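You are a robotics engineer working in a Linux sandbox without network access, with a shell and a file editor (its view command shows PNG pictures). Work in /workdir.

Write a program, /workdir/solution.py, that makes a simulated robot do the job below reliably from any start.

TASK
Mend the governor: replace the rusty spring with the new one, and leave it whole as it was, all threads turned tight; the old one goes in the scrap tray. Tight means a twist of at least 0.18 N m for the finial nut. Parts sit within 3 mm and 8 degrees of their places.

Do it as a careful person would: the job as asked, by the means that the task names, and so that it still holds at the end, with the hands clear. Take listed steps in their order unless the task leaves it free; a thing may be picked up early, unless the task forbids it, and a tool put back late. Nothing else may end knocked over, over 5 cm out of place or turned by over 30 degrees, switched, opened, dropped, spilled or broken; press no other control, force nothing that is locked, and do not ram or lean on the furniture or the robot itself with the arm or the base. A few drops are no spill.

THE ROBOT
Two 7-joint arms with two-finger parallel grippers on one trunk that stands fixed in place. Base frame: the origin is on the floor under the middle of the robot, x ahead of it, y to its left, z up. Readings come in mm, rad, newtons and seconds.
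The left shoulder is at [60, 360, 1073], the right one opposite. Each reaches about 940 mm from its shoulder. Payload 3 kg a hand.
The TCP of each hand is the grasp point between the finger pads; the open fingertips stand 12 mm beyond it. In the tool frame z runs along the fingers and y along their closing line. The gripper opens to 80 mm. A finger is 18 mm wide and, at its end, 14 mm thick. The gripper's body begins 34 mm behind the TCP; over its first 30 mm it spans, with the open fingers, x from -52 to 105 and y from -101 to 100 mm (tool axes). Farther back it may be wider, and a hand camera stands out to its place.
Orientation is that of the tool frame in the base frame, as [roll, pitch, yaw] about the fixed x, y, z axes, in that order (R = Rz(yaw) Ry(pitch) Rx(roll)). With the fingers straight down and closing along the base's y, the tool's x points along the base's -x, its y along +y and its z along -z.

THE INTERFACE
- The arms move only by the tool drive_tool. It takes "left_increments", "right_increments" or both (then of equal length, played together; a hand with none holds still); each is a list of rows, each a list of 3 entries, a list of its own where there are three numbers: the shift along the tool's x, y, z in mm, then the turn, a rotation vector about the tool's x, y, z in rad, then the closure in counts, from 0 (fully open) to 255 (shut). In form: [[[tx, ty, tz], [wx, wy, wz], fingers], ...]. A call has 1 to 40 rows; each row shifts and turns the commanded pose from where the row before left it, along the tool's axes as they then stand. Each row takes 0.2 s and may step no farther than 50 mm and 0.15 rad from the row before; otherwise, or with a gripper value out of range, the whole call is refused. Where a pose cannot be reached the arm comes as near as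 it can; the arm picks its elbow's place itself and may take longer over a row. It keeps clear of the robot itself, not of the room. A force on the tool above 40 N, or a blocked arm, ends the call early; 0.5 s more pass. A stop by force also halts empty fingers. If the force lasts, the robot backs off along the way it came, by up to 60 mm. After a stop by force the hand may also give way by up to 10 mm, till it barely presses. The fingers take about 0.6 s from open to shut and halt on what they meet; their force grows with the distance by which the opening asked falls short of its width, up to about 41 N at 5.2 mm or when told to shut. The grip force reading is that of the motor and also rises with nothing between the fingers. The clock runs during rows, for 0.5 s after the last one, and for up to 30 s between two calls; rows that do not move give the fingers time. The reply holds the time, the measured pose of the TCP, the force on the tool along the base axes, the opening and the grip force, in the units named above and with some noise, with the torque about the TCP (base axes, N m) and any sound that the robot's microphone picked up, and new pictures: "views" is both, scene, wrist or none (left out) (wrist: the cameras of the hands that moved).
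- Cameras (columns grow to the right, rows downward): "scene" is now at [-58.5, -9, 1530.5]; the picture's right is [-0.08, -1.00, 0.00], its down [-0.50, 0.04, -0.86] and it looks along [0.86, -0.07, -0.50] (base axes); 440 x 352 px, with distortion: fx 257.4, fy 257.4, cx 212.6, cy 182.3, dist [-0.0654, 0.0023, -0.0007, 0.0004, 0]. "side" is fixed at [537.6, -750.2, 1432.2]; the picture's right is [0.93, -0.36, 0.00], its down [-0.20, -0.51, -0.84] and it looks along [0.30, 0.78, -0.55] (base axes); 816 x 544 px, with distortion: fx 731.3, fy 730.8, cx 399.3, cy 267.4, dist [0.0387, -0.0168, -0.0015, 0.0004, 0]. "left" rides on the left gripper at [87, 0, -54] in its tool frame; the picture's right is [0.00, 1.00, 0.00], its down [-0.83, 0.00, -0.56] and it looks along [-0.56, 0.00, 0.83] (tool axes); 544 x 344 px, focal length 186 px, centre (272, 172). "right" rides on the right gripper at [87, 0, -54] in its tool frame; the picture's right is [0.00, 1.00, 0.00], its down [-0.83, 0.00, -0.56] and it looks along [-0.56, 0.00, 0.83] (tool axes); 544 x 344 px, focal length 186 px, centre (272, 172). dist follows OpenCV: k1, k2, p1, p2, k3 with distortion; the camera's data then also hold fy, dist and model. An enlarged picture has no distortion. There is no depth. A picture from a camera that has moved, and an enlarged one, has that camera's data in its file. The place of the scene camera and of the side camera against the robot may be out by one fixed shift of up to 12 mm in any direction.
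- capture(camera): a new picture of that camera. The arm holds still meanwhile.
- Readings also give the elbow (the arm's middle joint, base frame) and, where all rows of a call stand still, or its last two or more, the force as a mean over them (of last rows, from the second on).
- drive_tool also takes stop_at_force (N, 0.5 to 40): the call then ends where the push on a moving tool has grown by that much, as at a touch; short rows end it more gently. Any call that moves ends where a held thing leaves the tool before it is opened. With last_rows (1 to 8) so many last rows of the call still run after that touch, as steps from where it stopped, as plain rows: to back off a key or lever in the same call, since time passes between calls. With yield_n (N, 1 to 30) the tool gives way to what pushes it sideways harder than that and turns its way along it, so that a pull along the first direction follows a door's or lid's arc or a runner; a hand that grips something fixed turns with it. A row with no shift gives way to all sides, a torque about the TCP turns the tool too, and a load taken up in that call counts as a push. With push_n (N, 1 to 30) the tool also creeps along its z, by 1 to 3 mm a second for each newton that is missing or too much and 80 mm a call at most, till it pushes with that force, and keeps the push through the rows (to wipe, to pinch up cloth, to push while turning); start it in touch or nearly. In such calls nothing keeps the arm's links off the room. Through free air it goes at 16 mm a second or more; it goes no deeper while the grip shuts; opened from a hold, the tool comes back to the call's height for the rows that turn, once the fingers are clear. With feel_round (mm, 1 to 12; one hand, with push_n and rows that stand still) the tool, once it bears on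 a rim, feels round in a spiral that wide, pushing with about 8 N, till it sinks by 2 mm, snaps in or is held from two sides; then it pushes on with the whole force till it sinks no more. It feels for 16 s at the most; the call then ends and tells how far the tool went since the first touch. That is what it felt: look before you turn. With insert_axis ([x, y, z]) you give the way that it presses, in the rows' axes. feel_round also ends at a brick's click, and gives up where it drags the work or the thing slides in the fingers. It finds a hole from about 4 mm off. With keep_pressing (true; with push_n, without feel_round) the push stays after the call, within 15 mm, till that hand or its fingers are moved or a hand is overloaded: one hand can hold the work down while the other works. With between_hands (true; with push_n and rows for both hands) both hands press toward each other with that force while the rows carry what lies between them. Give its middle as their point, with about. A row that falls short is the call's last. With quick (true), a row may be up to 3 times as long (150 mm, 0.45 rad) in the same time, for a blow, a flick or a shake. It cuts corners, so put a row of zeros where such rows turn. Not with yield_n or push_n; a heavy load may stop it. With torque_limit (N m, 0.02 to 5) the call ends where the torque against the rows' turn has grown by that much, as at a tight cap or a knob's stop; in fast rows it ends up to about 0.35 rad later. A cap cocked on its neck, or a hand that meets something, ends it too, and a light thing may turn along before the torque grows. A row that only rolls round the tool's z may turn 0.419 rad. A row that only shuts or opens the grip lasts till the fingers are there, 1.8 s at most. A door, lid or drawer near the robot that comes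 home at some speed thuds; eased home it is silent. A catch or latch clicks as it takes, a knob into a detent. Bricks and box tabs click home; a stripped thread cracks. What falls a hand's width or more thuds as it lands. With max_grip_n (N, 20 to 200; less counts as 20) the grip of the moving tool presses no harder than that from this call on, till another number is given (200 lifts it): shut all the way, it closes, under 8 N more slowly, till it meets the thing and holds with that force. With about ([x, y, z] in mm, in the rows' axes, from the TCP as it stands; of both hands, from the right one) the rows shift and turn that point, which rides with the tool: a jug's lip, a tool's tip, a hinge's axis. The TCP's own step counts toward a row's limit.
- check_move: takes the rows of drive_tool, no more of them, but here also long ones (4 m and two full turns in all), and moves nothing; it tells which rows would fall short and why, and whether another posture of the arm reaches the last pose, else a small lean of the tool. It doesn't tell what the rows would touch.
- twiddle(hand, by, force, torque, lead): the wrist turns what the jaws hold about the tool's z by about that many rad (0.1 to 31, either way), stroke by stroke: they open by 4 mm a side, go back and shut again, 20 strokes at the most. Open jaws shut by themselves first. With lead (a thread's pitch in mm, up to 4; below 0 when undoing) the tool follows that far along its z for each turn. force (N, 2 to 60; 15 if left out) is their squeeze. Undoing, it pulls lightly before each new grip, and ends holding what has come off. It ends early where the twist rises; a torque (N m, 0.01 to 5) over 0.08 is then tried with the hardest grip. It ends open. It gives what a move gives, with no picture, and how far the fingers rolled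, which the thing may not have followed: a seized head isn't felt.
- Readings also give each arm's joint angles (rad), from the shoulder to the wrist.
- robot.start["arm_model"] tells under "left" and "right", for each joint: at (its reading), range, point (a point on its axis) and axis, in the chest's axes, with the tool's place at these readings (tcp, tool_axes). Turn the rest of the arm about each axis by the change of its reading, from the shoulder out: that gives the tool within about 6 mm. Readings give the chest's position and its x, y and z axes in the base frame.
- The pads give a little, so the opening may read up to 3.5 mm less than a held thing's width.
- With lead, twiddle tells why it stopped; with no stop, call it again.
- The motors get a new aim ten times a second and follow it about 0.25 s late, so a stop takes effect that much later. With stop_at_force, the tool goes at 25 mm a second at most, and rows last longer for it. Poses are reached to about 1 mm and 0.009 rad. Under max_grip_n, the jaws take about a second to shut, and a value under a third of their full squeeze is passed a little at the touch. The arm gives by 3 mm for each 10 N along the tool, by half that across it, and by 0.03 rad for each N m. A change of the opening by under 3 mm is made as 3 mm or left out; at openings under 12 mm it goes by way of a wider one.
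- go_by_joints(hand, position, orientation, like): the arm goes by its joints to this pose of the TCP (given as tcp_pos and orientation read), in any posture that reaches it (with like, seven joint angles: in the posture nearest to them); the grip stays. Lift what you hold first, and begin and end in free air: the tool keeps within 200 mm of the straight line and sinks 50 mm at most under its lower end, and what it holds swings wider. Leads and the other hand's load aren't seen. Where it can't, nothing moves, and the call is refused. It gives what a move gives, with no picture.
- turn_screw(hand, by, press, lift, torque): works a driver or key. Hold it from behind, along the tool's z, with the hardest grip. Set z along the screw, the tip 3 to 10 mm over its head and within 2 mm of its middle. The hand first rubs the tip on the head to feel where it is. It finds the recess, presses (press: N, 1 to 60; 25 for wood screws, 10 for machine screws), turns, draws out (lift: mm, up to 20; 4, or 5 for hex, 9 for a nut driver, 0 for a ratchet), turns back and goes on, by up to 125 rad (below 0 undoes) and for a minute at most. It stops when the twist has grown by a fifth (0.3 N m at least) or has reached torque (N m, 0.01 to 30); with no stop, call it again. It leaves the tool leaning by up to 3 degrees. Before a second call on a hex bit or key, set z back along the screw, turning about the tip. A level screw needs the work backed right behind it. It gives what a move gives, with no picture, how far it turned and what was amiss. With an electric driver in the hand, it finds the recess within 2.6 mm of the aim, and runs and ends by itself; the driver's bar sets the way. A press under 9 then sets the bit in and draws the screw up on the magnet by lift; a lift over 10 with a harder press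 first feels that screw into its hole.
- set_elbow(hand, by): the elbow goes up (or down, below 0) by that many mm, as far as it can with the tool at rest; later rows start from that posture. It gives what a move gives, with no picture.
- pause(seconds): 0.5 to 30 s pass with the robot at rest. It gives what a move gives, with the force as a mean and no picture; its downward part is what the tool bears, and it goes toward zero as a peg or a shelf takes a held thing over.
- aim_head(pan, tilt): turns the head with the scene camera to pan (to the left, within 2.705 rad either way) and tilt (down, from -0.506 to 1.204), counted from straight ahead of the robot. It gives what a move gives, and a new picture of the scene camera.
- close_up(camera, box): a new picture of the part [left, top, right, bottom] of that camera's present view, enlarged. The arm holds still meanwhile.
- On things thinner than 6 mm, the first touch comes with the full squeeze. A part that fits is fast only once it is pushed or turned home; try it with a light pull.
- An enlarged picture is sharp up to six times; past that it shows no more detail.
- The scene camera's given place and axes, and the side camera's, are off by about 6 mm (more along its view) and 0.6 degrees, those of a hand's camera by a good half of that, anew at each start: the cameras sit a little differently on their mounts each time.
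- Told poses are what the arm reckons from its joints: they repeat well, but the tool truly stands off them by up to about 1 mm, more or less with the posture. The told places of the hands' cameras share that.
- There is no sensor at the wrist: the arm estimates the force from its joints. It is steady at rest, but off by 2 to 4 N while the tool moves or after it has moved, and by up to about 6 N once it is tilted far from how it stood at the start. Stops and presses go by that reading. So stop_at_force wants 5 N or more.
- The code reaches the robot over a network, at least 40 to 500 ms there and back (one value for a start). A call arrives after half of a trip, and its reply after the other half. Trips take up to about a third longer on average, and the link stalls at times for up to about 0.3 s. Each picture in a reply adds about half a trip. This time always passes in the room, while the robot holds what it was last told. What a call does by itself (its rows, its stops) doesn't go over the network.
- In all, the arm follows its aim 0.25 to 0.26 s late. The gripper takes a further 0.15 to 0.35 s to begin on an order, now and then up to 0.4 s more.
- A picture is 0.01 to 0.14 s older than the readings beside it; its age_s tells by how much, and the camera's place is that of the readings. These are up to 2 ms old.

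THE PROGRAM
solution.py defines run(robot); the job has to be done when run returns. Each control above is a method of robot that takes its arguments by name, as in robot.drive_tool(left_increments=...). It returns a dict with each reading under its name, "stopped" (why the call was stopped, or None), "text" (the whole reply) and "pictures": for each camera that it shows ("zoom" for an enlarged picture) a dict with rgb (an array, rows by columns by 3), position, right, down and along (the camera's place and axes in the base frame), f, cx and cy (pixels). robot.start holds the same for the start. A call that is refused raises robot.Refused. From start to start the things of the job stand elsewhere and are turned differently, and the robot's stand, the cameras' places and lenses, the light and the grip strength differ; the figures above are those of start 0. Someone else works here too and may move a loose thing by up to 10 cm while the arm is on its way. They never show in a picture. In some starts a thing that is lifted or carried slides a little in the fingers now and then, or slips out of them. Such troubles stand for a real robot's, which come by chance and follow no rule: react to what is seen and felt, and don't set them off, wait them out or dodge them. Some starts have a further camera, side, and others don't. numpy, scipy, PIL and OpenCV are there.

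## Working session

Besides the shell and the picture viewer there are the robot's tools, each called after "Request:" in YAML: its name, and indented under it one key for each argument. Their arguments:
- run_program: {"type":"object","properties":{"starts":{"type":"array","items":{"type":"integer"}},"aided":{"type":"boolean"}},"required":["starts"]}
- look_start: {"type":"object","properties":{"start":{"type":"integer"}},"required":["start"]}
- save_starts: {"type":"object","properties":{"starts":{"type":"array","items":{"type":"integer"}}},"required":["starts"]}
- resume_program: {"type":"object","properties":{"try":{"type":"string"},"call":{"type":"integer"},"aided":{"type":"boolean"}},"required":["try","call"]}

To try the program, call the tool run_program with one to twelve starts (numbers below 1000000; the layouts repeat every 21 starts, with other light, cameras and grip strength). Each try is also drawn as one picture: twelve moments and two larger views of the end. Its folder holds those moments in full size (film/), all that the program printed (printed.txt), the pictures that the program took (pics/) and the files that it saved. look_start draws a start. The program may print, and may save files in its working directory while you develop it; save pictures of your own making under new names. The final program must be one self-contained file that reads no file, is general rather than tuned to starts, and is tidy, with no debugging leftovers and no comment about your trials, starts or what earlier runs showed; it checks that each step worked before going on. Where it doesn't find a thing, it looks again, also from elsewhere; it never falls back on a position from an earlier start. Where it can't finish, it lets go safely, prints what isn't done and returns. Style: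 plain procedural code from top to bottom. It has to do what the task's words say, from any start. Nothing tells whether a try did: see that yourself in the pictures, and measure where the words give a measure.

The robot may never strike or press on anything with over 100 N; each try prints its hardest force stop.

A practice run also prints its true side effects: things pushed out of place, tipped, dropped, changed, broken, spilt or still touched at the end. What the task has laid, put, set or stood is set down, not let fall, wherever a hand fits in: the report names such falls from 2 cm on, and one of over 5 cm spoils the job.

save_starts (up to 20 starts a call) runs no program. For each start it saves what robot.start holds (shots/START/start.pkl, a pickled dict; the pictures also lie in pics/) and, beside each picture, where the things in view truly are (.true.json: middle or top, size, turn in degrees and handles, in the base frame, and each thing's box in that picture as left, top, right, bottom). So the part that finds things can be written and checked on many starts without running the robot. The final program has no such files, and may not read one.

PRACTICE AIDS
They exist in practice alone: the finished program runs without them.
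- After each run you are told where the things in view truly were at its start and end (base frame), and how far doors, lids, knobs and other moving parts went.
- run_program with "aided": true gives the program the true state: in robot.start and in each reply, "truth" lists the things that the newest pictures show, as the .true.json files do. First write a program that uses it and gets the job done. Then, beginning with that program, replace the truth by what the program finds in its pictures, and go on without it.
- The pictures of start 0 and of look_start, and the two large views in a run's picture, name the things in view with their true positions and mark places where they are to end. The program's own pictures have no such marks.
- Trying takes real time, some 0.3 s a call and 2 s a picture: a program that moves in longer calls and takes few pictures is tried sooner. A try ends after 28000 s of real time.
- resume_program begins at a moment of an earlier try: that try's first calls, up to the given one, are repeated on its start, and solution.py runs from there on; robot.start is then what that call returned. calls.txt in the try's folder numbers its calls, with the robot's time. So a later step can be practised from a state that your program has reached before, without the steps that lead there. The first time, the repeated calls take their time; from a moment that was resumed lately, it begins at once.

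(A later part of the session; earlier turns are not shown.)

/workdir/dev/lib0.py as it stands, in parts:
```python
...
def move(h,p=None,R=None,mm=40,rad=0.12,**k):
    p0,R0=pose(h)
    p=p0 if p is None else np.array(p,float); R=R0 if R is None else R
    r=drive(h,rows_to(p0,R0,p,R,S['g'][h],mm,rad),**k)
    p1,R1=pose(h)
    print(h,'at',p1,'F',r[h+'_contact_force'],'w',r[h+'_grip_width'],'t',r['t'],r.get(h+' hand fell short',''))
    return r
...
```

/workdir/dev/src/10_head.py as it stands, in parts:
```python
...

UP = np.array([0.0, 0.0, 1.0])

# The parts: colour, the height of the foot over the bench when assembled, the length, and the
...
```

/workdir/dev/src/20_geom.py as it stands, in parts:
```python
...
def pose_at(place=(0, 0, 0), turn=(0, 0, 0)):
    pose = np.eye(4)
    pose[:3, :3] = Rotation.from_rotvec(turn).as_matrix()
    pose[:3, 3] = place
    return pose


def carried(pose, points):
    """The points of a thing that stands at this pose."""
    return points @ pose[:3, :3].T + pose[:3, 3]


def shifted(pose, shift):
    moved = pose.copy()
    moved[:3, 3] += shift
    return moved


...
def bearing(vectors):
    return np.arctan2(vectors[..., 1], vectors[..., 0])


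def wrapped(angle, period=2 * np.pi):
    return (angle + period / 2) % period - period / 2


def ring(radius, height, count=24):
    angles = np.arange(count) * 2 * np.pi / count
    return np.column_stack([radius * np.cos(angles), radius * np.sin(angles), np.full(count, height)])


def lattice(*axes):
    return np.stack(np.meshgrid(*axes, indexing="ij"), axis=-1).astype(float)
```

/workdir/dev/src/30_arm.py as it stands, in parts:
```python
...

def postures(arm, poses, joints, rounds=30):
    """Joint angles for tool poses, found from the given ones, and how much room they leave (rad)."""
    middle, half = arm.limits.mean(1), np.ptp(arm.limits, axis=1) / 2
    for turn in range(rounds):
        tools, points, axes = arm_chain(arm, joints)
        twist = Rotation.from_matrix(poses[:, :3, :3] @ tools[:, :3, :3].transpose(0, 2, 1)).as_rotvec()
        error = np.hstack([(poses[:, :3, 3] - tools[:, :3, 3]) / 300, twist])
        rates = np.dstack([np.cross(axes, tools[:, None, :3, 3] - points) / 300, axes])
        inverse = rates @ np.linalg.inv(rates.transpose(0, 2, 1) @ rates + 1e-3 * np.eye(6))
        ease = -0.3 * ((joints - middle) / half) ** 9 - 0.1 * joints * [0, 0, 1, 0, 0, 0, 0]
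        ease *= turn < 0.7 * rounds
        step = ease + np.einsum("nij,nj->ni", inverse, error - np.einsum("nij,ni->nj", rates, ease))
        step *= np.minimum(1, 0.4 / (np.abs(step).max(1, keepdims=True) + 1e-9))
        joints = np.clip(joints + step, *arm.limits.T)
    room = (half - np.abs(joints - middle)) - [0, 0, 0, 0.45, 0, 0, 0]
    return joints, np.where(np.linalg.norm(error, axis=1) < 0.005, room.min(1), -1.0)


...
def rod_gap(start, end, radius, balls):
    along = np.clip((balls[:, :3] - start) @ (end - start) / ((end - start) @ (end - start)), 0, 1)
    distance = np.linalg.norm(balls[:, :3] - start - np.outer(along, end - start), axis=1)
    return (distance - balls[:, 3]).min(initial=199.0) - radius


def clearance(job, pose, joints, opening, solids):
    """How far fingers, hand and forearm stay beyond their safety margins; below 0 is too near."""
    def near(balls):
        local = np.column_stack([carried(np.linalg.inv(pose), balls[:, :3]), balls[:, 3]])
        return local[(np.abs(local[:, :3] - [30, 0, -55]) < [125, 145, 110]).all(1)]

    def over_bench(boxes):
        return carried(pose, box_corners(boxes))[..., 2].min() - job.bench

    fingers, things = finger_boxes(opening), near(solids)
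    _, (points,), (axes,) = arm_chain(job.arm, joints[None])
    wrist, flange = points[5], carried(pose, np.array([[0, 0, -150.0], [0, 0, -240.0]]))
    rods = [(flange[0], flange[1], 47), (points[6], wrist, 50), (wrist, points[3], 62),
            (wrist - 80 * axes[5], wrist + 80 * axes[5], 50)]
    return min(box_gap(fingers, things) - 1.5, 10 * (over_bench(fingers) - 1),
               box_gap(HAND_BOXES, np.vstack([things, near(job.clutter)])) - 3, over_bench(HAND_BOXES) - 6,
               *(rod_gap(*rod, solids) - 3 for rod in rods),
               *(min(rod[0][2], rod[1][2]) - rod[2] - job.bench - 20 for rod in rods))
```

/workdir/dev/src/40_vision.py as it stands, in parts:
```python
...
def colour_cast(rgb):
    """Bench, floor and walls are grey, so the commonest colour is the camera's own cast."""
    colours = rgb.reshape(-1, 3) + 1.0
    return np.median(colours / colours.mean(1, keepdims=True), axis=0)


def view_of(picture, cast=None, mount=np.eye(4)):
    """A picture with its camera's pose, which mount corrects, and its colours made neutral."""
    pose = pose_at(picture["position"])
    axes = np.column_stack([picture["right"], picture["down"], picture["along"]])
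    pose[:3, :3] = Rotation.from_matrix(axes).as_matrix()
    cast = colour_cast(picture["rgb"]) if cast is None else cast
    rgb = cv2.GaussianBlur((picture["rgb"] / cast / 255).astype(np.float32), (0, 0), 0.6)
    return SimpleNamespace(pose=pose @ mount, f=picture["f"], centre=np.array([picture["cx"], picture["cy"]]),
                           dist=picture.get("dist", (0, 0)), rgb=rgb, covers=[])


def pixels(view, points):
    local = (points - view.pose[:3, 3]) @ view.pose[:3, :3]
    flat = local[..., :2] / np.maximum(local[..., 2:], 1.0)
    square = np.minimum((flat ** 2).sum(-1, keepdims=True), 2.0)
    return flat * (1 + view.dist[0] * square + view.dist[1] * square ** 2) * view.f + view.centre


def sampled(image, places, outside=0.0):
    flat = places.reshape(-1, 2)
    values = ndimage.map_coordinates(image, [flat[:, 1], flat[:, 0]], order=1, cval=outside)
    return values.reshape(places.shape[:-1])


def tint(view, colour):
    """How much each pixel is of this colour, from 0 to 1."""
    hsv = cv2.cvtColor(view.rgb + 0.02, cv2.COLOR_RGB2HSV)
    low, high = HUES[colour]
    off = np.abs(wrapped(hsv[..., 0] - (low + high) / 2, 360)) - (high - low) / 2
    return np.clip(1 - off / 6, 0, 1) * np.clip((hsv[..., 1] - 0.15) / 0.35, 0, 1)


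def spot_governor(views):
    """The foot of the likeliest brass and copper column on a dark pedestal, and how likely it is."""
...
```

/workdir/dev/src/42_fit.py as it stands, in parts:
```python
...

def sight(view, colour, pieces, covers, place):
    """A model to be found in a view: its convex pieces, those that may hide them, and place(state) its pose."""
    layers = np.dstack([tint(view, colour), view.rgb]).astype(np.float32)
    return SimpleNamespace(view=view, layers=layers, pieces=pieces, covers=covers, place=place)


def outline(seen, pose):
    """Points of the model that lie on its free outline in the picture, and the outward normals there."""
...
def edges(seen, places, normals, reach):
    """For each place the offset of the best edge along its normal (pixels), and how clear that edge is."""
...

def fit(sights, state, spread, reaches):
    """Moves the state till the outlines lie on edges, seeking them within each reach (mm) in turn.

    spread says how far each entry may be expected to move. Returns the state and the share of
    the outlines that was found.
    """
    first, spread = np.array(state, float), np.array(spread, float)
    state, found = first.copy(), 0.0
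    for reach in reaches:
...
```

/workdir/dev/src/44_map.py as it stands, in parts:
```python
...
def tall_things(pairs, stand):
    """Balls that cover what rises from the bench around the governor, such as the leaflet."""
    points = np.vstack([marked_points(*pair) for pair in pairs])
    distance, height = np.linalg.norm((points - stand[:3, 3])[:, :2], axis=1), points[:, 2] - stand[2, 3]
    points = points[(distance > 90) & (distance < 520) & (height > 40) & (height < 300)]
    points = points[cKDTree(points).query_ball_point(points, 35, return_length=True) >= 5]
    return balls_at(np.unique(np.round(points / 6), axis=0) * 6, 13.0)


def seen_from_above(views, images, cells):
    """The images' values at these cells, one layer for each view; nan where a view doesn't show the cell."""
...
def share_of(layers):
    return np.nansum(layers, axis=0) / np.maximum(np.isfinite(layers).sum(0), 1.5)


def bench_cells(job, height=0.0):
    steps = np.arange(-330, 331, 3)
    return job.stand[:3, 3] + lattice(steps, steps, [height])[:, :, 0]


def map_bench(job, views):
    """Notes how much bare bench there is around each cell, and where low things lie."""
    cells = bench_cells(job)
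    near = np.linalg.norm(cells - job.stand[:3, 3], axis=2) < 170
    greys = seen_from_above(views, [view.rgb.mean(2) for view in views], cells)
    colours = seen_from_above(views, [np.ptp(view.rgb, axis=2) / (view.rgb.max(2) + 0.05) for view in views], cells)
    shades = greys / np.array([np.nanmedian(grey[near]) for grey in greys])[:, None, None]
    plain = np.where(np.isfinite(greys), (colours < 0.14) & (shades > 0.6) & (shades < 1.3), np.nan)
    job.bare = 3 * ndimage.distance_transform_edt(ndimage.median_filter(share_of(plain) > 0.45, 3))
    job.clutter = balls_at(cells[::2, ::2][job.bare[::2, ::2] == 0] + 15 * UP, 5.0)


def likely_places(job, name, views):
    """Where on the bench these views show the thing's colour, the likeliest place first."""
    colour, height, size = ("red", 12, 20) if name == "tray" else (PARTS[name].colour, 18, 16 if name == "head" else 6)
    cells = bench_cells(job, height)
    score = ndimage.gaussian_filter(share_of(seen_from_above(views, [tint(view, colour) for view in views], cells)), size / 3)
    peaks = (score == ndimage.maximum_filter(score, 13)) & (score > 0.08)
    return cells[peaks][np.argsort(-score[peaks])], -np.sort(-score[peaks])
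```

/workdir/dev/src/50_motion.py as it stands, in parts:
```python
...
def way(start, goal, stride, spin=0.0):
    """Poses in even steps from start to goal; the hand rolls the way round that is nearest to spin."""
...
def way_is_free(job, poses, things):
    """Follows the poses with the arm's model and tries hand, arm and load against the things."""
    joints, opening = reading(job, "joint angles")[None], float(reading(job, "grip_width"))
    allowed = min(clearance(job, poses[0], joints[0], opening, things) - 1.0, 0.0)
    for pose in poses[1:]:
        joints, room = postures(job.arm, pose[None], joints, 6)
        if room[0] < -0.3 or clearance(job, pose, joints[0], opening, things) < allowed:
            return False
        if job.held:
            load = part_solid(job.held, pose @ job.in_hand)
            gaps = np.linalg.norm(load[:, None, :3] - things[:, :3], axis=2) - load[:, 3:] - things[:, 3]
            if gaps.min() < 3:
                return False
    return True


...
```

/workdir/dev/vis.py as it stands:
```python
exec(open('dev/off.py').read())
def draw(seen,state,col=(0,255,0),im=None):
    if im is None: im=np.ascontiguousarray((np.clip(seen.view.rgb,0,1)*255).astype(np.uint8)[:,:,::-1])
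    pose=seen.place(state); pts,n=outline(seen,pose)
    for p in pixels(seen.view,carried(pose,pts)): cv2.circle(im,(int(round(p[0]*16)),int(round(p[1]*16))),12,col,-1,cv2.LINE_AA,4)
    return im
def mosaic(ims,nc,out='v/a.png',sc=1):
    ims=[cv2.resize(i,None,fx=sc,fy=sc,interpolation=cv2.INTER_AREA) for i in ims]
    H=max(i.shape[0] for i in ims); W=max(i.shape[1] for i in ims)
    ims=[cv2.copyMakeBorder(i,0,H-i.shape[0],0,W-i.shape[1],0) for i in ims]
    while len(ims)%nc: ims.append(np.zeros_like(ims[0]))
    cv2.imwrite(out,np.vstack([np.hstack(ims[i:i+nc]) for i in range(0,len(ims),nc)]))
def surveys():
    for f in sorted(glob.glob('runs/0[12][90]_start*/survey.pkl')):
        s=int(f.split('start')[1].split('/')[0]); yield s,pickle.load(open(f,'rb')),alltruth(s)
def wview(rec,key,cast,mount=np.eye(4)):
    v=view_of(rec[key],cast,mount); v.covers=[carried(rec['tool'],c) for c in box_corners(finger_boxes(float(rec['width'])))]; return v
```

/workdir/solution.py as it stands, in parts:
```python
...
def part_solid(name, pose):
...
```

```bash
cd /workdir; cat dev/t_gov.py; echo -----; cat dev/t_map.py; echo ----; cat dev/t_plan.py; echo ----; cat dev/t_s0.py; ls runs | tail -20; cat dev/col.py
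```

```text
exec(open('dev/vis.py').read())
ims=[]
for s,D,T in surveys():
    sh=D['shots']; cast=np.median([colour_cast(r['full']['rgb']) for r in sh[:4]],0)
    foot,_=spot_governor([view_of(D['start']['pictures'][c]) for c in('scene','left','right')])
    t0=time.time()
    views=[wview(r,'full',cast) for r in sh[:4]]
    grid=foot+lattice(np.arange(-24,25,3),np.arange(-24,25,3),np.arange(-45,46,4)).reshape(-1,3)
    yaws=np.radians(np.arange(0,120,6))
    maps=[cv2.GaussianBlur(tint(v,'brass'),(0,0),3) for v in views]
    def brass(off): return np.mean([sampled(m,pixels(v,grid+off)) for v,m in zip(views,maps)],0)
    nut=brass(UP*182)
    sc=np.array([nut*np.prod([brass(b) for b in carried(pose_at(UP*120,UP*y),BALL_CENTRES)],0) for y in yaws])
    k,i=np.unravel_index(sc.argmax(),sc.shape); G=np.array([*T['finial nut']['centre'][:2],740]); ty=np.radians(T['finial nut']['yaw']+90)
    st=np.r_[grid[i],yaws[k],np.zeros(6)]
    line=f"{s:2d} coarse {grid[i]-G} {np.degrees(wrapped(yaws[k]-ty,2*np.pi/3)):.0f} {sc.max():.2f} {time.time()-t0:.1f}s"
    pieces=[globe(c+UP*120,BALL_RADIUS) for c in BALL_CENTRES]+[drum(13.3,172,186,48)]
    covers=[drum(12.5,158,172),drum(7,128,160),drum(13.5,100,128),drum(11.5,72,100),drum(17.5,64,72),np.vstack([ring(8.5,186),ring(5.5,193),[[0,0,198.5]]])]
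    def mk(v):
        return sight(v,'brass',pieces,covers,lambda x: v.pose@np.linalg.inv(v.pose@pose_at(x[4:7],x[7:10]))@pose_at(x[:3],UP*x[3]))
    for name,recs in(('4',sh[4:8]),('6',sh[4:])):
        ss=[mk(wview(r,'zoom',cast)) for r in recs]
        x,found=fit(ss,st,[5,5,10,0.1,3,3,3,.005,.005,.005],[7,5,3,2,1,1,1])
        line+=f"\n    {name} {x[:3]-G} yaw {np.degrees(wrapped(x[3]-ty,2*np.pi/3)):.1f} cam {x[4:7]} {np.degrees(x[7:])} found {found:.2f} {time.time()-t0:.1f}s"
    print(line)
    if s in(1,18): ims+=[draw(q,x) for q in ss]
mosaic(ims,3)
-----
exec(open('dev/vis.py').read())
def calib(D,T):
    sh=D['shots']; cast=np.median([colour_cast(r['full']['rgb']) for r in sh[:4]],0)
    G=np.array([*T['finial nut']['centre'][:2],740]); ty=np.radians(T['finial nut']['yaw']+90)
    pieces=[p+UP*120 for p in shape_of('head')[0]]+[p+UP*172 for p in shape_of('nut')[0]]
    covers=[p+UP*120 for p in shape_of('head')[1]]+[drum(13.5,72,120),drum(17.5,64,72)]
    vs=[wview(r,'zoom',cast) for r in sh[4:]]
    def base(v,x): return v.pose@np.linalg.inv(v.pose@pose_at(x[4:7],x[7:10]))@pose_at(x[:3],UP*x[3])
    x,found=fit([sight(v,'brass',pieces,covers,lambda x,v=v:base(v,x)) for v in vs],np.r_[G,ty,np.zeros(6)],[5,5,10,0.1,4,4,4,.005,.005,.005],[9,7,5,3,2,1,1])
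    return cast,pose_at(x[4:7],x[7:10]),pose_at(x[:3],UP*(ty-np.pi/2)),found
if __name__=='__main__':
  ims=[]
  for s,D,T in surveys():
    cast,mount,stand,found=calib(D,T); sh=D['shots']; job=SimpleNamespace(stand=stand); t0=time.time()
    vs=[wview(r,'full',cast,mount) for r in sh[:8]]
    tall=tall_things([(vs[i],vs[7-i]) for i in range(4)],stand); map_bench(job,vs)
    im=np.dstack([np.clip(job.bare*5+80*(job.bare>0),0,255)]*3).astype(np.uint8); im=cv2.resize(im,None,fx=2,fy=2,interpolation=0)
    px=lambda p:(int((p[1]-stand[1,3]+330)/1.5),int((p[0]-stand[0,3]+330)/1.5))
    for p in tall: h=int(np.clip((p[2]-740),0,255)); cv2.circle(im,px(p),2,(h,0,255-h),-1)
    c,sc=likely_places(job,'new spring',vs); c2,sc2=likely_places(job,'tray',vs); t=T['scrap tray']
    print(s,round(found,2),stand[2,3].round(1),len(tall),'spring',(c[0]-T['spring']['centre'])[:2],sc[:4],'tray',(c2[0]-(t.get('centre') or t['top']))[:2],sc2[:3],round(time.time()-t0,1))
    for p in c: cv2.circle(im,px(p),8,(255,128,0),1)
    cv2.putText(im,str(s),(5,25),0,0.9,(0,255,0),2); ims.append(im)
  mosaic(ims,4)
----
exec(open('dev/off.py').read())
def best(job,poses,opening,sol,lift=70):
    poses=np.array(poses); q,room=natural_postures(job.arm,poses)
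    up=poses.copy(); up[:,2,3]+=lift; q2,room2=postures(job.arm,up,q,15); room=np.minimum(room,room2)
    out=[]
    for i in np.flatnonzero(room>0.03):
        c=clearance(job,poses[i],q[i],opening,sol)
        if c>0: out.append((min(c,10)/10+min(room[i],0.5)*2,i,c,room[i]))
    out.sort(reverse=True); return out
H=range(0,360,10)
for s in range(21):
  for hand in('left','right'):
    job,d,T=truejob(s,hand); sol=solids(job,'new spring'); G=job.stand[:3,3]; t0=time.time()
    dd=np.linalg.norm((G-job.arm.points[0])[:2])
    if dd>800 or (s not in(3,7,10,17) and dd<580): continue
    line=f"{s:2d} {hand:5s} d{dd:.0f}"
    def rep(o): return f"n{len(o):2d}"+(f" c{o[0][2]:2.0f} r{o[0][3]:.2f}" if o else ' '*10)
    for t in (46,50): line+=f' | g{t} '+rep(best(job,[hand_pose(G+UP*97,h,t) for h in H],40,sol,125))
    P=job.places['new spring']
    if P[2,2]>0.7:
        for t in (46,50,0,20,-20): line+=f' | s{t} '+rep(best(job,[P@hand_pose(UP*25,h,t) for h in H],36,sol))
    else:
        for t in (60,70,80,90): line+=f' | ly{t} '+rep(best(job,[P@F@hand_pose(UP*19,h,t)@pose_at(-7*UP) for h in H for F in(np.eye(4),pose_at(UP*28,(np.pi,0,0)))],36,sol))
    print(line)
----
exec(open('dev/off.py').read())
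rng=np.random.default_rng(0)
for hand in('right','left'):
  for opening in (0,80):
    job,d,T=truejob(0,hand); sol=solids(job,'new spring'); P=job.places['new spring']; c=P[:3,3]+14*P[:3,2]
    N=30000
    az=rng.uniform(-100,120,N); lean=rng.uniform(0,75,N); spin=rng.uniform(-180,180,N); ang=rng.uniform(-180,180,N)
    poses=[]
    for i in range(N):
        a=np.radians(az[i]); R=pose_at(turn=np.radians(lean[i])*np.array([np.sin(a),-np.cos(a),0]))@hand_pose((0,0,0),spin[i],0)
        b=np.radians(ang[i]); tip=c+[24*np.cos(b),22*np.sin(b),4]
        R[:3,3]=tip-R[:3,:3]@[0,(opening/2+7)*np.sign(-R[2,1]),6]; poses.append(R)
    poses=np.array(poses)
    ok=[i for i in range(N) if np.linalg.norm(carried(poses[i],np.array([0,0,-207.]))-job.arm.points[0])<805 and clearance(job,poses[i],job.arm.at,opening,sol)>0]
    print(hand,opening,len(ok))
    if not ok: continue
    q,room=natural_postures(job.arm,poses[ok]); res=[]
    for k,i in enumerate(ok):
        if room[k]>-0.3:
            cl=clearance(job,poses[i],q[k],opening,sol)
            if cl>0: res.append((room[k],cl,az[i],lean[i],spin[i],ang[i],np.degrees(np.arccos(abs(poses[i][:3,1]@P[:3,2]))),np.degrees(np.arcsin(poses[i][2,1])),q[k][3]))
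    res.sort(key=lambda r:-min(r[0]*30,r[1])); print(len(res)); print('room clear az lean spin where angle(y,axis) yslope q4'); print(np.array(res[:14]))
010_start1
011_start1
012_start1
013_start1
014_start1
015_start1
016_start1
017_start1
019_start0
019_start1
019_start4
020_start10
020_start12
020_start14
020_start18
020_start27
020_start3
020_start32
020_start37
020_start41
import pickle, json, glob, numpy as np, cv2, collections
np.set_printoptions(precision=2,suppress=True,linewidth=200)
def truth(s):
    th={}
    for f in glob.glob(f'shots/{s}/pics/*.true.json'):
        for t in json.load(open(f))['things']: th[t['name']]=t
    return th
if __name__=='__main__':
  acc=collections.defaultdict(list); nside=0; fs=collections.defaultdict(list)
  for s in range(41):
    d=pickle.load(open(f'shots/{s}/start.pkl','rb')); nside+='side' in d['pictures']
    if s>20: 
        a,b=truth(s),truth(s-21); print(s,a['spring']['centre'] if 'spring' in a else None,b['spring']['centre'],d['left_tcp_pos'],end=' | ')
    for c,p in d['pictures'].items():
        im=p['rgb'].astype(np.float32)+1
        g=np.median((im/im.mean(2,keepdims=True)).reshape(-1,3),0); acc['gain'].append([*g]); fs[c].append((p['f'],*p['rgb'].shape[:2]))
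        hsv=cv2.cvtColor(im/g/255,cv2.COLOR_RGB2HSV)
        for t in json.load(open(f'shots/{s}/pics/000_{c}.true.json'))['things']:
            if 'box' in t and t['name'] in('spring','finial nut','rusty spring','governor sleeve','scrap tray','peg board'):
                x0,y0,x1,y1=t['box']; q=hsv[y0:y1+1,x0:x1+1].reshape(-1,3); q=q[q[:,1]>=np.percentile(q[:,1],60)]
                hh=(q[:,0]+60)%360-60
                acc[t['name']].append([np.median(hh),np.median(q[:,1]),np.median(q[:,2])])
  print('\nside',nside)
  for k,v in acc.items(): print(k,len(v),np.percentile(v,[1,10,50,90,99],axis=0).T.round(2).tolist())
  for k,v in fs.items(): print(k,np.min(v,0),np.max(v,0))
```

View /workdir/start0/pics/000_side.png

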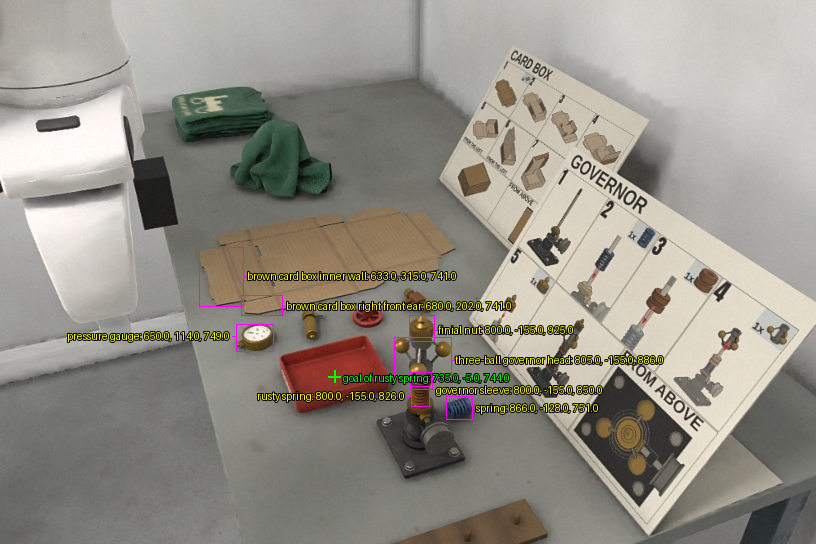

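```bash
cd /workdir; cp -r dev/src dev/src_v0
python - <<'EOF'
import re
def sub(path, old, new):
    s=open(path).read(); assert old in s,(path,old); open(path,'w').write(s.replace(old,new))
# ---- head
sub('dev/src/10_head.py', open('dev/src/10_head.py').read().split("UP = np.array([0.0, 0.0, 1.0])\n")[1], '''
# The things of the job. seat: the height of the foot over the bench when assembled; radius: where
# the fingers take it; period: the turn after which it looks the same; rests: the tilts at which it
# can lie; grips: the hand's tilt against the bore, the height taken, and how far the hand stays back.
SPRING_GRIPS = [(50, 25, 0), (57, 25, 0), (80, 18, 7), (70, 19, 7), (90, 18, 7), (60, 19, 7), (50, 19, 7),
                (0, 25, 0), (25, 25, 0), (-25, 25, 0)]
THINGS = {
    "rusty spring": SimpleNamespace(colour="copper", seat=72, length=28, radius=11.0, period=0, rests=(0, 90),
                                    grips=SPRING_GRIPS),
    "new spring": SimpleNamespace(colour="blue", seat=72, length=28, radius=11.0, period=0, rests=(0, 90),
                                  grips=SPRING_GRIPS),
    "sleeve": SimpleNamespace(colour="copper", seat=100, length=20, radius=13.0, period=0, rests=(0, 90),
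                              grips=[(48, 20, 0), (80, 11, 5), (65, 12, 5), (48, 13, 6), (0, 18, 0), (25, 18, 0)]),
    "head": SimpleNamespace(colour="brass", seat=120, length=52, radius=12.0, period=120, rests=(0, 70, 110, 180),
                            grips=[(0, 53, 0), (25, 51, 0), (50, 49, 2), (70, 48, 4)]),
    "nut": SimpleNamespace(colour="brass", seat=172, length=26, radius=13.5, period=0, rests=(0, 90, 120),
                           grips=[(0, 14, 0), (20, 12, 3), (42, 8, 7), (80, 6, 5)]),
    "tray": SimpleNamespace(colour="red", length=25, radius=65.0, period=180, rests=(0,)),
}
SPINDLE_TIP = 182       # over the bench
HOVER = 45              # the hand stands back by this much for its last look at a part
HUES = {"brass": (30, 52), "copper": (12, 31), "warm": (14, 52), "red": (-14, 12), "blue": (200, 232)}
''')
# ---- arm
sub('dev/src/30_arm.py','def postures(arm, poses, joints, rounds=30):','def postures(arm, poses, joints, rounds=30, easing=0.7):')
sub('dev/src/30_arm.py','ease *= turn < 0.7 * rounds','ease *= turn < easing * rounds')
sub('dev/src/30_arm.py',"""               *(rod_gap(*rod, solids) - 3 for rod in rods),
""","""               *(rod_gap(*rod, solids) - 3 for rod in rods), 500 - np.abs(points[:, 1]).max(),
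""")
EOF
cat > dev/src/35_model.py <<'EOF'


# ---------------------------------------------------------------- the things on the bench

BALL_CENTRES = ring(28.0, 20.0, 3) * [-1, 1, 1]      # of the head, whose x axis points between two balls
BALL_RADIUS = 9.1
TRAY = np.array([50.0, 65.0, 25.0])                  # half width, half length, height


def drum(radius, bottom, top):
    return np.vstack([ring(radius, bottom, 48), ring(radius, top, 48)])


def globe(centre, radius):
    return centre + np.vstack([ring(radius * np.cos(a), radius * np.sin(a)) for a in np.linspace(-1.45, 1.45, 13)])


def shape_of(name):
    """The convex pieces that have the thing's colour, and its other pieces."""
    if name == "tray":
        corners = lattice([-1, 1], [-1, 1], [0]).reshape(-1, 1, 3)
        rims = [corners * (TRAY - inset) + ring(7, height) for inset, height in ((10, 0), (7, TRAY[2]))]
        return [np.reshape(rims, (-1, 3))], []
    if name == "head":
        hubs = [drum(13, 0, 6), drum(7, 6, 40), drum(12, 40, 52)]
        return [globe(centre, BALL_RADIUS) for centre in BALL_CENTRES], hubs
    if name == "nut":
        return [drum(13.3, 0, 11), np.vstack([ring(3, 16), ring(5.1, 20), ring(0.8, 26)])], [drum(8, 11, 13)]
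    return [drum(THINGS[name].radius, 0, THINGS[name].length)], []


def middle_of(name, pose):
    return carried(pose, UP * THINGS[name].length / 2)


def resting(name, spot, heading, tilt):
    """The pose of a thing that rests on the spot, tilted toward the heading (degrees)."""
    pose = pose_at(turn=UP * np.radians(heading)) @ pose_at(turn=(0, np.radians(tilt), 0))
    lowest = carried(pose, np.vstack(sum(shape_of(name), [])))[:, 2].min()
    return shifted(pose, spot - [*middle_of(name, pose)[:2], lowest])


def seat_of(job, name):
    """The part's pose in the whole governor."""
    return job.stand @ pose_at(UP * THINGS[name].seat, UP * np.radians(30))


def alike(name, pose):
    """The poses in which the part would take up the same room, its bore pointing the same way."""
    return [pose @ pose_at(turn=UP * np.radians(angle)) for angle in range(0, 360, THINGS[name].period or 10)]


def on_spindle(job, pose):
    return np.linalg.norm((pose - job.stand)[:2, 3]) < 8 and pose[2, 3] > job.bench + 60


def balls_at(points, radius):
    points = np.reshape(points, (-1, 3))
    return np.column_stack([points, np.full(len(points), radius)])


def solid_of(name, pose):
    if name == "tray":
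        grid = lattice(np.linspace(-1, 1, 15), np.linspace(-1, 1, 19), [1]) * (TRAY - 3)
        return balls_at(carried(pose, np.vstack([*grid[[0, -1], :, 0], *grid[:, [0, -1], 0]])), 3.0)
    part = THINGS[name]
    heights = np.arange(4, 14 if name == "nut" else part.length, 6.0)
    rim = np.vstack([ring(part.radius - 4, height, 8) for height in heights])
    balls = [balls_at(carried(pose, rim), 4.0), balls_at(carried(pose, UP * (part.length - 5)), 5.0)]
    if name == "head":
        balls.append(balls_at(carried(pose, BALL_CENTRES), BALL_RADIUS))
    return np.vstack(balls)


def stand_solid(stand):
    """Base plate, bolts, pedestal, gear, pulley and spindle; the stand's x points at the pulley."""
    pulley = np.vstack([ring(13, reach, 10)[:, [2, 0, 1]] + 53 * UP for reach in (48, 55)])
    pedestal = np.vstack([ring(*level, 14) for level in ((17, 9), (14, 26), (13, 36), (13, 46), (12, 67))])
    shapes = [(lattice(np.linspace(-44, 44, 15), np.linspace(-34, 34, 12), [4]), 4), (pedestal, 5),
              (lattice([-39, 39], [-29, 29], [9]), 6), (lattice([20, 32], [0], [40, 53]), 10), (pulley, 6),
              (lattice([0], [0], np.arange(72, SPINDLE_TIP - 3, 3)), 4)]
    return np.vstack([balls_at(carried(stand, points), radius) for points, radius in shapes])


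def solids(job, *without):
    """All that is known to stand on the bench, as rows of x, y, z and radius."""
    loose = [solid_of(name, pose) for name, pose in job.places.items() if name not in without]
    return np.vstack([job.tall, stand_solid(job.stand), *loose])


def gap_between(balls, others):
    return (np.linalg.norm(balls[:, None, :3] - others[:, :3], axis=2) - balls[:, 3:] - others[:, 3]).min()
EOF
python - <<'EOF'
def sub(path, old, new):
    s=open(path).read(); assert old in s,(path,old); open(path,'w').write(s.replace(old,new))
p='dev/src/40_vision.py'
sub(p,'''    return SimpleNamespace(pose=pose @ mount, f=picture["f"], centre=np.array([picture["cx"], picture["cy"]]),
                           dist=picture.get("dist", (0, 0)), rgb=rgb, covers=[])''','''    return SimpleNamespace(told=pose, pose=pose @ mount, rgb=rgb, cast=cast, covers=[], f=picture["f"],
                           centre=np.array([picture["cx"], picture["cy"]]), dist=picture.get("dist", (0, 0)))''')
p='dev/src/42_fit.py'
sub(p,'''def sight(view, colour, pieces, covers, place):
    """A model to be found in a view: its convex pieces, those that may hide them, and place(state) its pose."""
    layers = np.dstack([tint(view, colour), view.rgb]).astype(np.float32)
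    return SimpleNamespace(view=view, layers=layers, pieces=pieces, covers=covers, place=place)''','''def sight(view, colour, pieces, covers):
    """A model to be found in a view: its convex pieces of this colour, and those that may hide them."""
    layers = np.dstack([tint(view, colour), view.rgb]).astype(np.float32)
    return SimpleNamespace(view=view, layers=layers, pieces=pieces, covers=covers)''')
s=open(p).read(); s=s[:s.index('def fit(')]+'''def fit(sights, place, spread, reaches):
    """The state for which the outlines lie on edges, sought within each reach (mm) in turn.

    place(state, view) gives the model's pose. The state begins as zeros, and spread says how far
    each entry may be expected to move. Returns it with the share of the outlines that was found.
    """
    free = np.diag(spread)[np.flatnonzero(spread)]
    units, found = np.zeros(len(free)), 0.0
    for reach in reaches:
        errors, rates, weights, slack = [], [], [], []
        for seen in sights:
            view, state = seen.view, units @ free
            pose = place(state, view)
            points, normals = outline(seen, pose)
            if len(points) < 5:
                continue
            places = pixels(view, carried(pose, points))
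            scale = view.f / max((carried(pose, points.mean(0)) - view.pose[:3, 3]) @ view.pose[:3, 2], 20)
            offsets, strength = edges(seen, places, normals, max(reach * scale, 2.0))
            nudged = [pixels(view, carried(place(state + nudge, view), points)) for nudge in free / 100]
            rates.append(((np.array(nudged) - places) * normals).sum(2).T * 100 / scale)
            errors.append(offsets / scale)
            weights.append(np.clip(strength / 0.5, 0, 1) ** 2)
            slack.append(np.full(len(points), 0.3 + 0.5 / scale))
        if not errors:
            return units @ free, 0.0
        errors, rates, weights, slack = (np.concatenate(rows) for rows in (errors, rates, weights, slack))
        step = np.zeros(len(units))
        for width in (1.0, 0.5, 0.25, 0.15):
            trust = weights / (1 + ((errors - rates @ step) / np.maximum(width * reach, slack / 2)) ** 2) ** 2
            trust = trust / (4 * slack) ** 2
            step = np.linalg.solve(rates.T * trust @ rates + np.eye(len(units)), rates.T * trust @ errors - units)
        units += step
        found = np.mean((np.abs(errors - rates @ step) < slack) * weights)
    return units @ free, found


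def best_pose(name, views, guesses, spread, axes=np.eye(3)):
    """The thing's pose near one of the guesses that suits the views best, and how well it does.

    spread is that of its shifts along the axes and of its turns about them.
    """
    sights = [sight(view, THINGS[name].colour, *shape_of(name)) for view in views]

    def refined(guess, reaches):
        def place(state, view=None):
            pivot = pose_at(middle_of(name, guess))
            return pivot @ pose_at(axes @ state[:3], axes @ state[3:]) @ shifted(guess, -pivot[:3, 3])

        state, found = fit(sights, place, spread, reaches)
        return place(state), found

    size = 2 if name == "tray" else 1
    rough = sorted((refined(guess, (8 * size, 5 * size, 3 * size)) for guess in guesses), key=lambda trial: -trial[1])
    return max((refined(pose, (3, 2, 1.5, 1)) for pose, _ in rough[:3]), key=lambda trial: trial[1])


def rough_governor(views, foot):
    """The governor's foot near this one and the turn of its head, from where the views show brass."""
    grid = foot + lattice(np.arange(-24, 25, 3), np.arange(-24, 25, 3), np.arange(-45, 46, 4)).reshape(-1, 3)
    images = [cv2.GaussianBlur(tint(view, "brass"), (0, 0), 3) for view in views]

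    def brass(offset):
        return np.mean([sampled(image, pixels(view, grid + offset)) for view, image in zip(views, images)], axis=0)

    yaws = np.radians(np.arange(0, 120, 6))
    heads = [pose_at(UP * THINGS["head"].seat, UP * yaw) for yaw in yaws]
    scores = [np.prod([brass(ball) for ball in carried(head, BALL_CENTRES)], axis=0) for head in heads]
    turn, cell = np.unravel_index(np.argmax(scores * brass(UP * SPINDLE_TIP)), (len(yaws), len(grid)))
    return pose_at(grid[cell], UP * (yaws[turn] - np.radians(30)))


def fit_with_camera(views, colour, pieces, covers, pose, spread):
    """Fits a model's place and yaw together with the camera's true seat on the hand."""
    def place(state, view):
        camera = view.told @ pose_at(state[4:7], state[7:])
        return view.pose @ np.linalg.inv(camera) @ pose @ pose_at(state[:3], UP * state[3])

    sights = [sight(view, colour, pieces, covers) for view in views]
    state, found = fit(sights, place, [*spread, 4, 4, 4, 0.005, 0.005, 0.005], (9, 7, 5, 3, 2, 1, 1))
    return pose @ pose_at(state[:3], UP * state[3]), pose_at(state[4:7], state[7:]), found
'''
open(p,'w').write(s)
p='dev/src/44_map.py'
sub(p,'''    return balls_at(np.unique(np.round(points / 6), axis=0) * 6, 13.0)
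''','''    return np.vstack([balls_at(np.unique(np.round(points / 6), axis=0) * 6, 10.0), board_through(points, stand[2, 3])])


def board_through(points, bench):
    """Balls that fill a flat board, such as the leaflet, on which many of the points lie."""
    if len(points) < 20:
        return np.zeros((0, 4))
    trios = points[np.random.default_rng(0).integers(len(points), size=(400, 3))]
    normals = np.cross(trios[:, 1] - trios[:, 0], trios[:, 2] - trios[:, 0])
    offsets = np.abs(np.einsum("tpi,ti->tp", points - trios[:, :1], normals))
    on_board = offsets < 5 * np.linalg.norm(normals, axis=1, keepdims=True) * (np.abs(normals[:, 2:]) < 0.8 * np.linalg.norm(normals, axis=1, keepdims=True))
    marks = points[on_board[on_board.sum(1).argmax()]]
    if len(marks) < 15:
        return np.zeros((0, 4))
    centre = marks.mean(0)
    normal = np.linalg.svd(marks - centre)[2][2]
    across = np.cross(UP, normal) / np.linalg.norm(normal[:2])
    rising = np.cross(normal, across) / np.cross(normal, across)[2]
    sideways = (marks - centre) @ across
    grid = lattice(np.arange(sideways.min() - 40, sideways.max() + 50, 12), np.arange(0, 280, 11) + bench - centre[2])
    return balls_at(centre + grid @ [across, rising], 10.0)
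''')
sub(p,'(shades > 0.6) & (shades < 1.3)','(shades > 0.6)')
s=open(p).read(); s=s[:s.index('def likely_places(')]+'''def likely_places(job, name, views):
    """Spots on the bench where these views show the thing's colour, the likeliest first."""
    height, size = {"tray": (12, 20), "head": (18, 16)}.get(name, (16, 6))
    cells = bench_cells(job, height)
    colour = share_of(seen_from_above(views, [tint(view, THINGS[name].colour) for view in views], cells))
    score = ndimage.gaussian_filter(colour, size / 3)
    peaks = (score == ndimage.maximum_filter(score, 13)) & (score > 0.08)
    others = [middle_of(other, pose) for other, pose in job.places.items() if other not in (name, "tray")]
    return [spot - height * UP for spot in cells[peaks][np.argsort(-score[peaks])]
            if all(np.linalg.norm(spot - other) > 18 for other in others)]


def pulley_side(stand, views):
    """Of the three turns of the stand that suit the head, the one whose base plate lies on dark."""
    plate = lattice(np.linspace(-45, 45, 12), np.linspace(-35, 35, 10), [8])
    greys = [view.rgb.mean(2) / view.rgb.mean() for view in views]
    turns = [stand @ pose_at(turn=UP * np.radians(angle)) for angle in (0, 120, 240)]
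    return min(turns, key=lambda turn: np.nanmean(seen_from_above(views, greys, carried(turn, plate))))
'''
open(p,'w').write(s)
p='dev/src/50_motion.py'
sub(p,'joints, room = postures(job.arm, pose[None], joints, 6)','joints, room = postures(job.arm, pose[None], joints, 6, 0.0 if room[0] > 0.15 else 0.7)')
sub(p,'''    allowed = min(clearance(job, poses[0], joints[0], opening, things) - 1.0, 0.0)
''','''    allowed, room = min(clearance(job, poses[0], joints[0], opening, things) - 1.0, 0.0), [1.0]
''')
sub(p,'''        if job.held:
            load = part_solid(job.held, pose @ job.in_hand)
            gaps = np.linalg.norm(load[:, None, :3] - things[:, :3], axis=2) - load[:, 3:] - things[:, 3]
            if gaps.min() < 3:
                return False
''','''        if job.held and gap_between(solid_of(job.held, pose @ job.in_hand), things) < 3:
            return False
''')
EOF
cat > /tmp/t.py <<'EOF'
exec(open('dev/vis.py').read())
ims=[]
for s,D,T in surveys():
    sh=D['shots']; cast=colour_cast(D['start']['pictures'][D['hand']]['rgb']); c2=np.median([colour_cast(r['full']['rgb']) for r in sh[:4]],0)
    foot,_=spot_governor([view_of(D['start']['pictures'][c]) for c in('scene','left','right')])
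    vs=[wview(r,'full',cast) for r in sh[:8]]; zs=[wview(r,'zoom',cast) for r in sh[4:]]; t0=time.time()
    stand=rough_governor(vs[:4],foot)
    head=pose_at(UP*120,UP*np.radians(30))
    pieces=[carried(head,p) for p in shape_of('head')[0]]+[p+UP*172 for p in shape_of('nut')[0]]
    covers=[p+UP*120 for p in shape_of('head')[1]]+[drum(13.5,72,120),drum(17.5,64,72)]
    st4,m4,f4=fit_with_camera(zs[:4],'brass',pieces,covers,stand,[5,5,10,.1])
    stand,mount,found=fit_with_camera(zs,'brass',pieces,covers,st4,[5,5,10,.1])
    for v in vs: v.pose=v.told@mount
    stand=pulley_side(stand,vs); G=np.array([*T['finial nut']['centre'][:2],740])
    job=SimpleNamespace(stand=stand,places={})
    tall=tall_things([(vs[i],vs[7-i]) for i in range(4)],stand); map_bench(job,vs)
    print(s,cast-c2,st4[:3,3]-G,stand[:3,3]-G,round(found,2),'yaw',np.degrees(wrapped(bearing(stand[:3,0])-np.radians(T['finial nut']['yaw']))).round(1),len(tall),round(time.time()-t0,1))
    im=np.dstack([np.clip(job.bare*5+80*(job.bare>0),0,255)]*3).astype(np.uint8); im=cv2.resize(im,None,fx=2,fy=2,interpolation=0)
    px=lambda p:(int((p[1]-stand[1,3]+330)/1.5),int((p[0]-stand[0,3]+330)/1.5))
    for p in tall: h=int(np.clip((p[2]-740),0,255)); cv2.circle(im,px(p),2,(h,0,255-h),-1)
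    L=T.get('leaflet')
    if L:
        P=pose_at([*L['centre'][:2],740],UP*np.radians(L['yaw'])); c=carried(P,np.array([[-210,-96,0],[210,-96,0],[210,39,265],[-210,39,265.]]))
        cv2.polylines(im,[np.array([px(p) for p in c])],True,(0,255,0),1)
    cv2.putText(im,str(s),(5,25),0,0.9,(0,255,0),2); ims.append(im)
mosaic(ims,4,sc=0.8)
EOF
python /tmp/t.py
```

```text
0 [-0.   -0.    0.01] [ 0.25 -0.36 -2.32] [ 0.29 -0.44  0.15] 0.95 yaw 0.0 1300 0.7
1 [-0.  0.  0.] [-0.05  0.79 -5.06] [-0.02  0.8  -0.46] 0.94 yaw 0.1 1147 0.8
4 [-0.   -0.    0.01] [-0.46  0.48 -4.68] [-0.47  0.46 -0.59] 0.95 yaw 0.1 1177 0.7
10 [-0.  0.  0.] [-0.67  0.08 -2.38] [-0.74  0.15  0.66] 0.95 yaw -120.2 1265 0.7
12 [-0. -0.  0.] [-0.04  0.4   5.57] [ 0.04  0.29 -0.17] 0.94 yaw -0.1 1351 0.7
14 [-0. -0.  0.] [ 0.99 -0.01 -2.9 ] [0.57 0.03 0.12] 0.9 yaw -0.1 1260 0.7
18 [-0. -0.  0.] [ 0.68 -0.79  7.67] [ 0.48 -0.64  0.65] 0.95 yaw -0.2 1228 0.7
27 [-0.01  0.    0.01] [ 0.1  -0.77 -0.81] [ 0.1  -0.53  0.24] 0.89 yaw -0.2 1368 0.7
3 [-0.    0.    0.01] [ 0.44 -1.32 -0.92] [ 0.54 -1.15  0.78] 0.93 yaw -120.1 1220 0.7
32 [-0.01  0.    0.01] [0.69 1.   0.66] [0.71 1.03 0.04] 0.9 yaw 120.0 1193 0.8
37 [ 0.  0. -0.] [-0.05 -0.61  1.97] [-0.34 -0.72  0.14] 0.91 yaw -0.0 1347 0.8
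41 [-0.   -0.    0.01] [ 0.29 -1.05 -3.03] [ 0.19 -0.89  0.09] 0.94 yaw -0.1 1367 0.7
```

View /workdir/v/a.png

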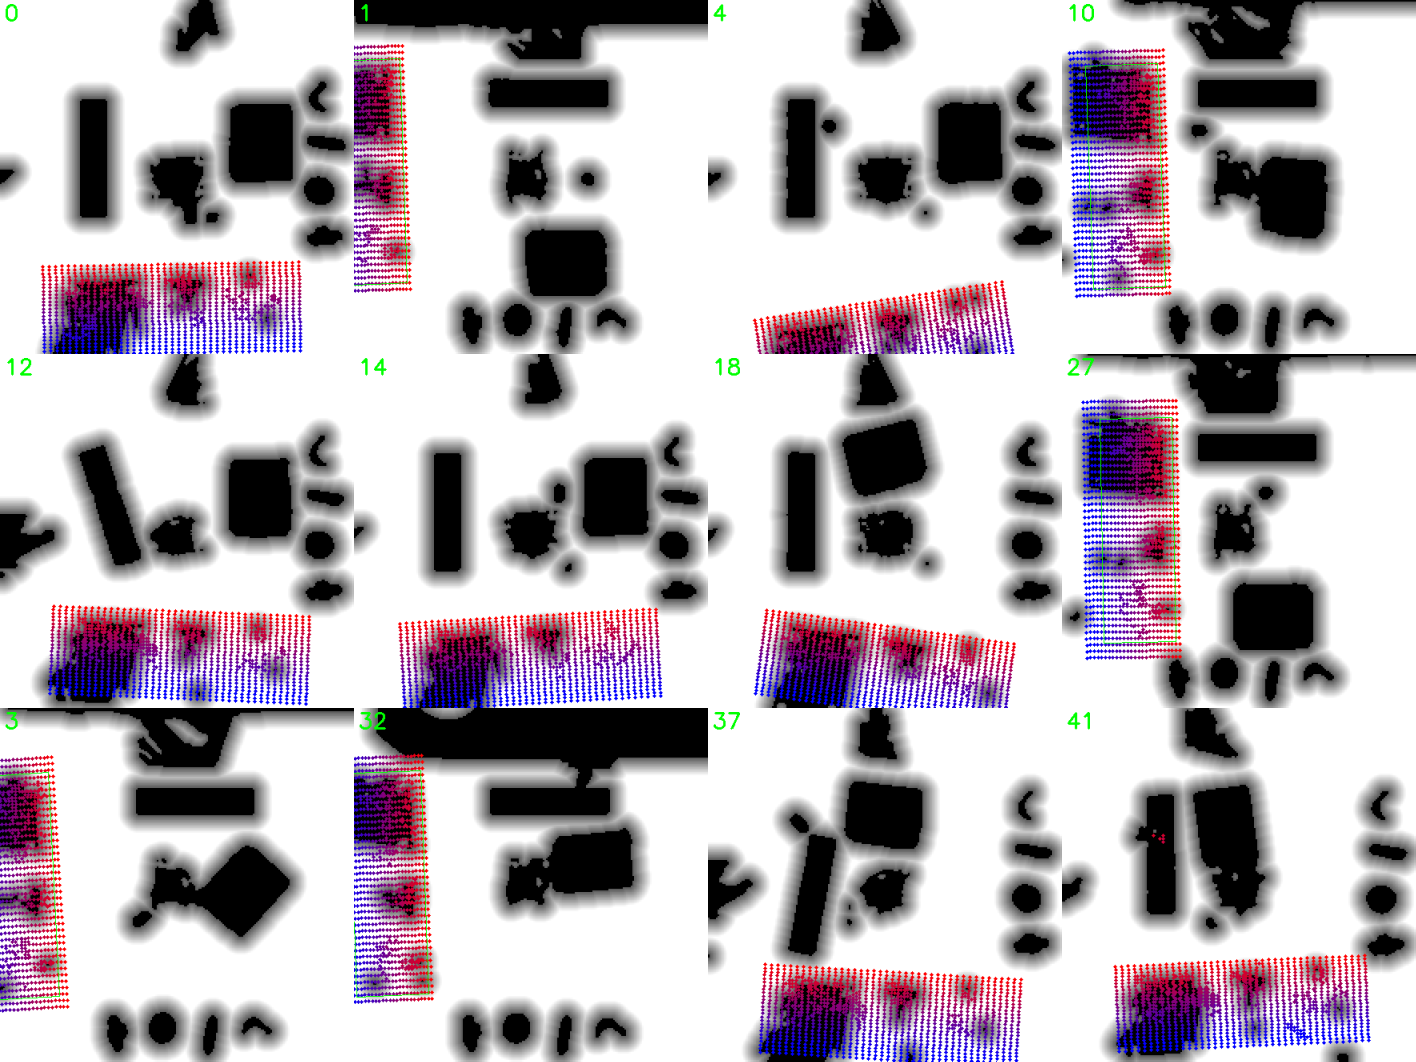

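```bash
cd /workdir
python - <<'EOF'
p='dev/src/44_map.py'
s=open(p).read(); s=s[:s.index('def pulley_side(')]+'''def pulley_side(stand, views):
    """Of the three turns of the stand that suit the head, the one whose base plate lies on dark edges."""
    greys = [view.rgb.max(2) / np.median(view.rgb) for view in views]
    border = ring(1.0, 0.0, 60)
    border /= np.abs(border).max(1, keepdims=True)

    def contrast(turn):
        inner, outer = (np.nanmean(seen_from_above(views, greys, carried(turn, border * size + 8 * UP)), axis=0)
                        for size in ([45, 35, 0], [53, 43, 0]))
        return np.nanmean(np.clip(outer - inner, 0, 0.2))

    return max((stand @ pose_at(turn=UP * np.radians(angle)) for angle in (0, 120, 240)), key=contrast)
'''
s=s.replace('(height > 40)','(height > 60)')
s=s.replace('''    offsets = np.abs(np.einsum("tpi,ti->tp", points - trios[:, :1], normals))
    on_board = offsets < 5 * np.linalg.norm(normals, axis=1, keepdims=True) * (np.abs(normals[:, 2:]) < 0.8 * np.linalg.norm(normals, axis=1, keepdims=True))
''','''    steep = np.linalg.norm(normals[:, :2], axis=1, keepdims=True) > np.abs(normals[:, 2:])
    normals /= np.linalg.norm(normals, axis=1, keepdims=True) + 1e-9
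    on_board = steep & (np.abs(np.einsum("tpi,ti->tp", points - trios[:, :1], normals)) < 5)
''')
open(p,'w').write(s)
EOF
sed -i 's/        return np.nanmean(np.clip(outer - inner, 0, 0.2))/        r=np.nanmean(np.clip(outer - inner, 0, 0.2)); print(round(r,2),end=" "); return r/' dev/src/44_map.py; python /tmp/t.py | cut -c1-200
sed -i 's/        r=np.nanmean(np.clip(outer - inner, 0, 0.2)); print(round(r,2),end=" "); return r/        return np.nanmean(np.clip(outer - inner, 0, 0.2))/' dev/src/44_map.py
```

```text
0.07 0.08 0.12 0 [-0.   -0.    0.01] [ 0.25 -0.36 -2.32] [ 0.29 -0.44  0.15] 0.95 yaw 0.0 1251 0.7
0.08 0.12 0.09 1 [-0.  0.  0.] [-0.05  0.79 -5.06] [-0.02  0.8  -0.46] 0.94 yaw 0.1 1094 0.8
0.08 0.08 0.14 4 [-0.   -0.    0.01] [-0.46  0.48 -4.68] [-0.47  0.46 -0.59] 0.95 yaw 0.1 1141 0.8
0.08 0.07 0.08 10 [-0.  0.  0.] [-0.67  0.08 -2.38] [-0.74  0.15  0.66] 0.95 yaw 119.8 1201 0.8
0.09 0.08 0.13 12 [-0. -0.  0.] [-0.04  0.4   5.57] [ 0.04  0.29 -0.17] 0.94 yaw -0.1 1278 0.8
0.08 0.07 0.12 14 [-0. -0.  0.] [ 0.99 -0.01 -2.9 ] [0.57 0.03 0.12] 0.9 yaw -0.1 1210 0.8
0.07 0.07 0.12 18 [-0. -0.  0.] [ 0.68 -0.79  7.67] [ 0.48 -0.64  0.65] 0.95 yaw -0.2 1176 0.8
0.08 0.11 0.09 27 [-0.01  0.    0.01] [ 0.1  -0.77 -0.81] [ 0.1  -0.53  0.24] 0.89 yaw -0.2 1295 0.9
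0.07 0.07 0.08 3 [-0.    0.    0.01] [ 0.44 -1.32 -0.92] [ 0.54 -1.15  0.78] 0.93 yaw 119.9 1182 0.8
0.07 0.08 0.07 32 [-0.01  0.    0.01] [0.69 1.   0.66] [0.71 1.03 0.04] 0.9 yaw -0.0 1141 0.8
0.08 0.07 0.13 37 [ 0.  0. -0.] [-0.05 -0.61  1.97] [-0.34 -0.72  0.14] 0.91 yaw -0.0 1270 0.8
0.1 0.08 0.11 41 [-0.   -0.    0.01] [ 0.29 -1.05 -3.03] [ 0.19 -0.89  0.09] 0.94 yaw -0.1 1323 0.8
```

```bash
cd /workdir
cat > /tmp/t2.py <<'EOF'
exec(open('dev/vis.py').read())
ims=[]
for s,D,T in surveys():
    if s not in(10,3,32,4): continue
    sh=D['shots']; cast=colour_cast(D['start']['pictures'][D['hand']]['rgb'])
    for r,key in ((sh[4],'full'),(sh[6],'full'),(sh[9],'full')):
        v=wview(r,key,cast); G=np.array([*T['finial nut']['centre'][:2],770]); c=pixels(v,G).astype(int)
        im=(np.clip(v.rgb,0,1)*255).astype(np.uint8)[:,:,::-1]; im=cv2.copyMakeBorder(im,80,80,80,80,0); h=50 if r is not sh[9] else 75
        ims.append(cv2.resize(im[c[1]+80-h:c[1]+80+h,c[0]+80-h:c[0]+80+h],(330,330),interpolation=cv2.INTER_CUBIC))
mosaic(ims,3)
EOF
python /tmp/t2.py
```

```text
(no output)
```

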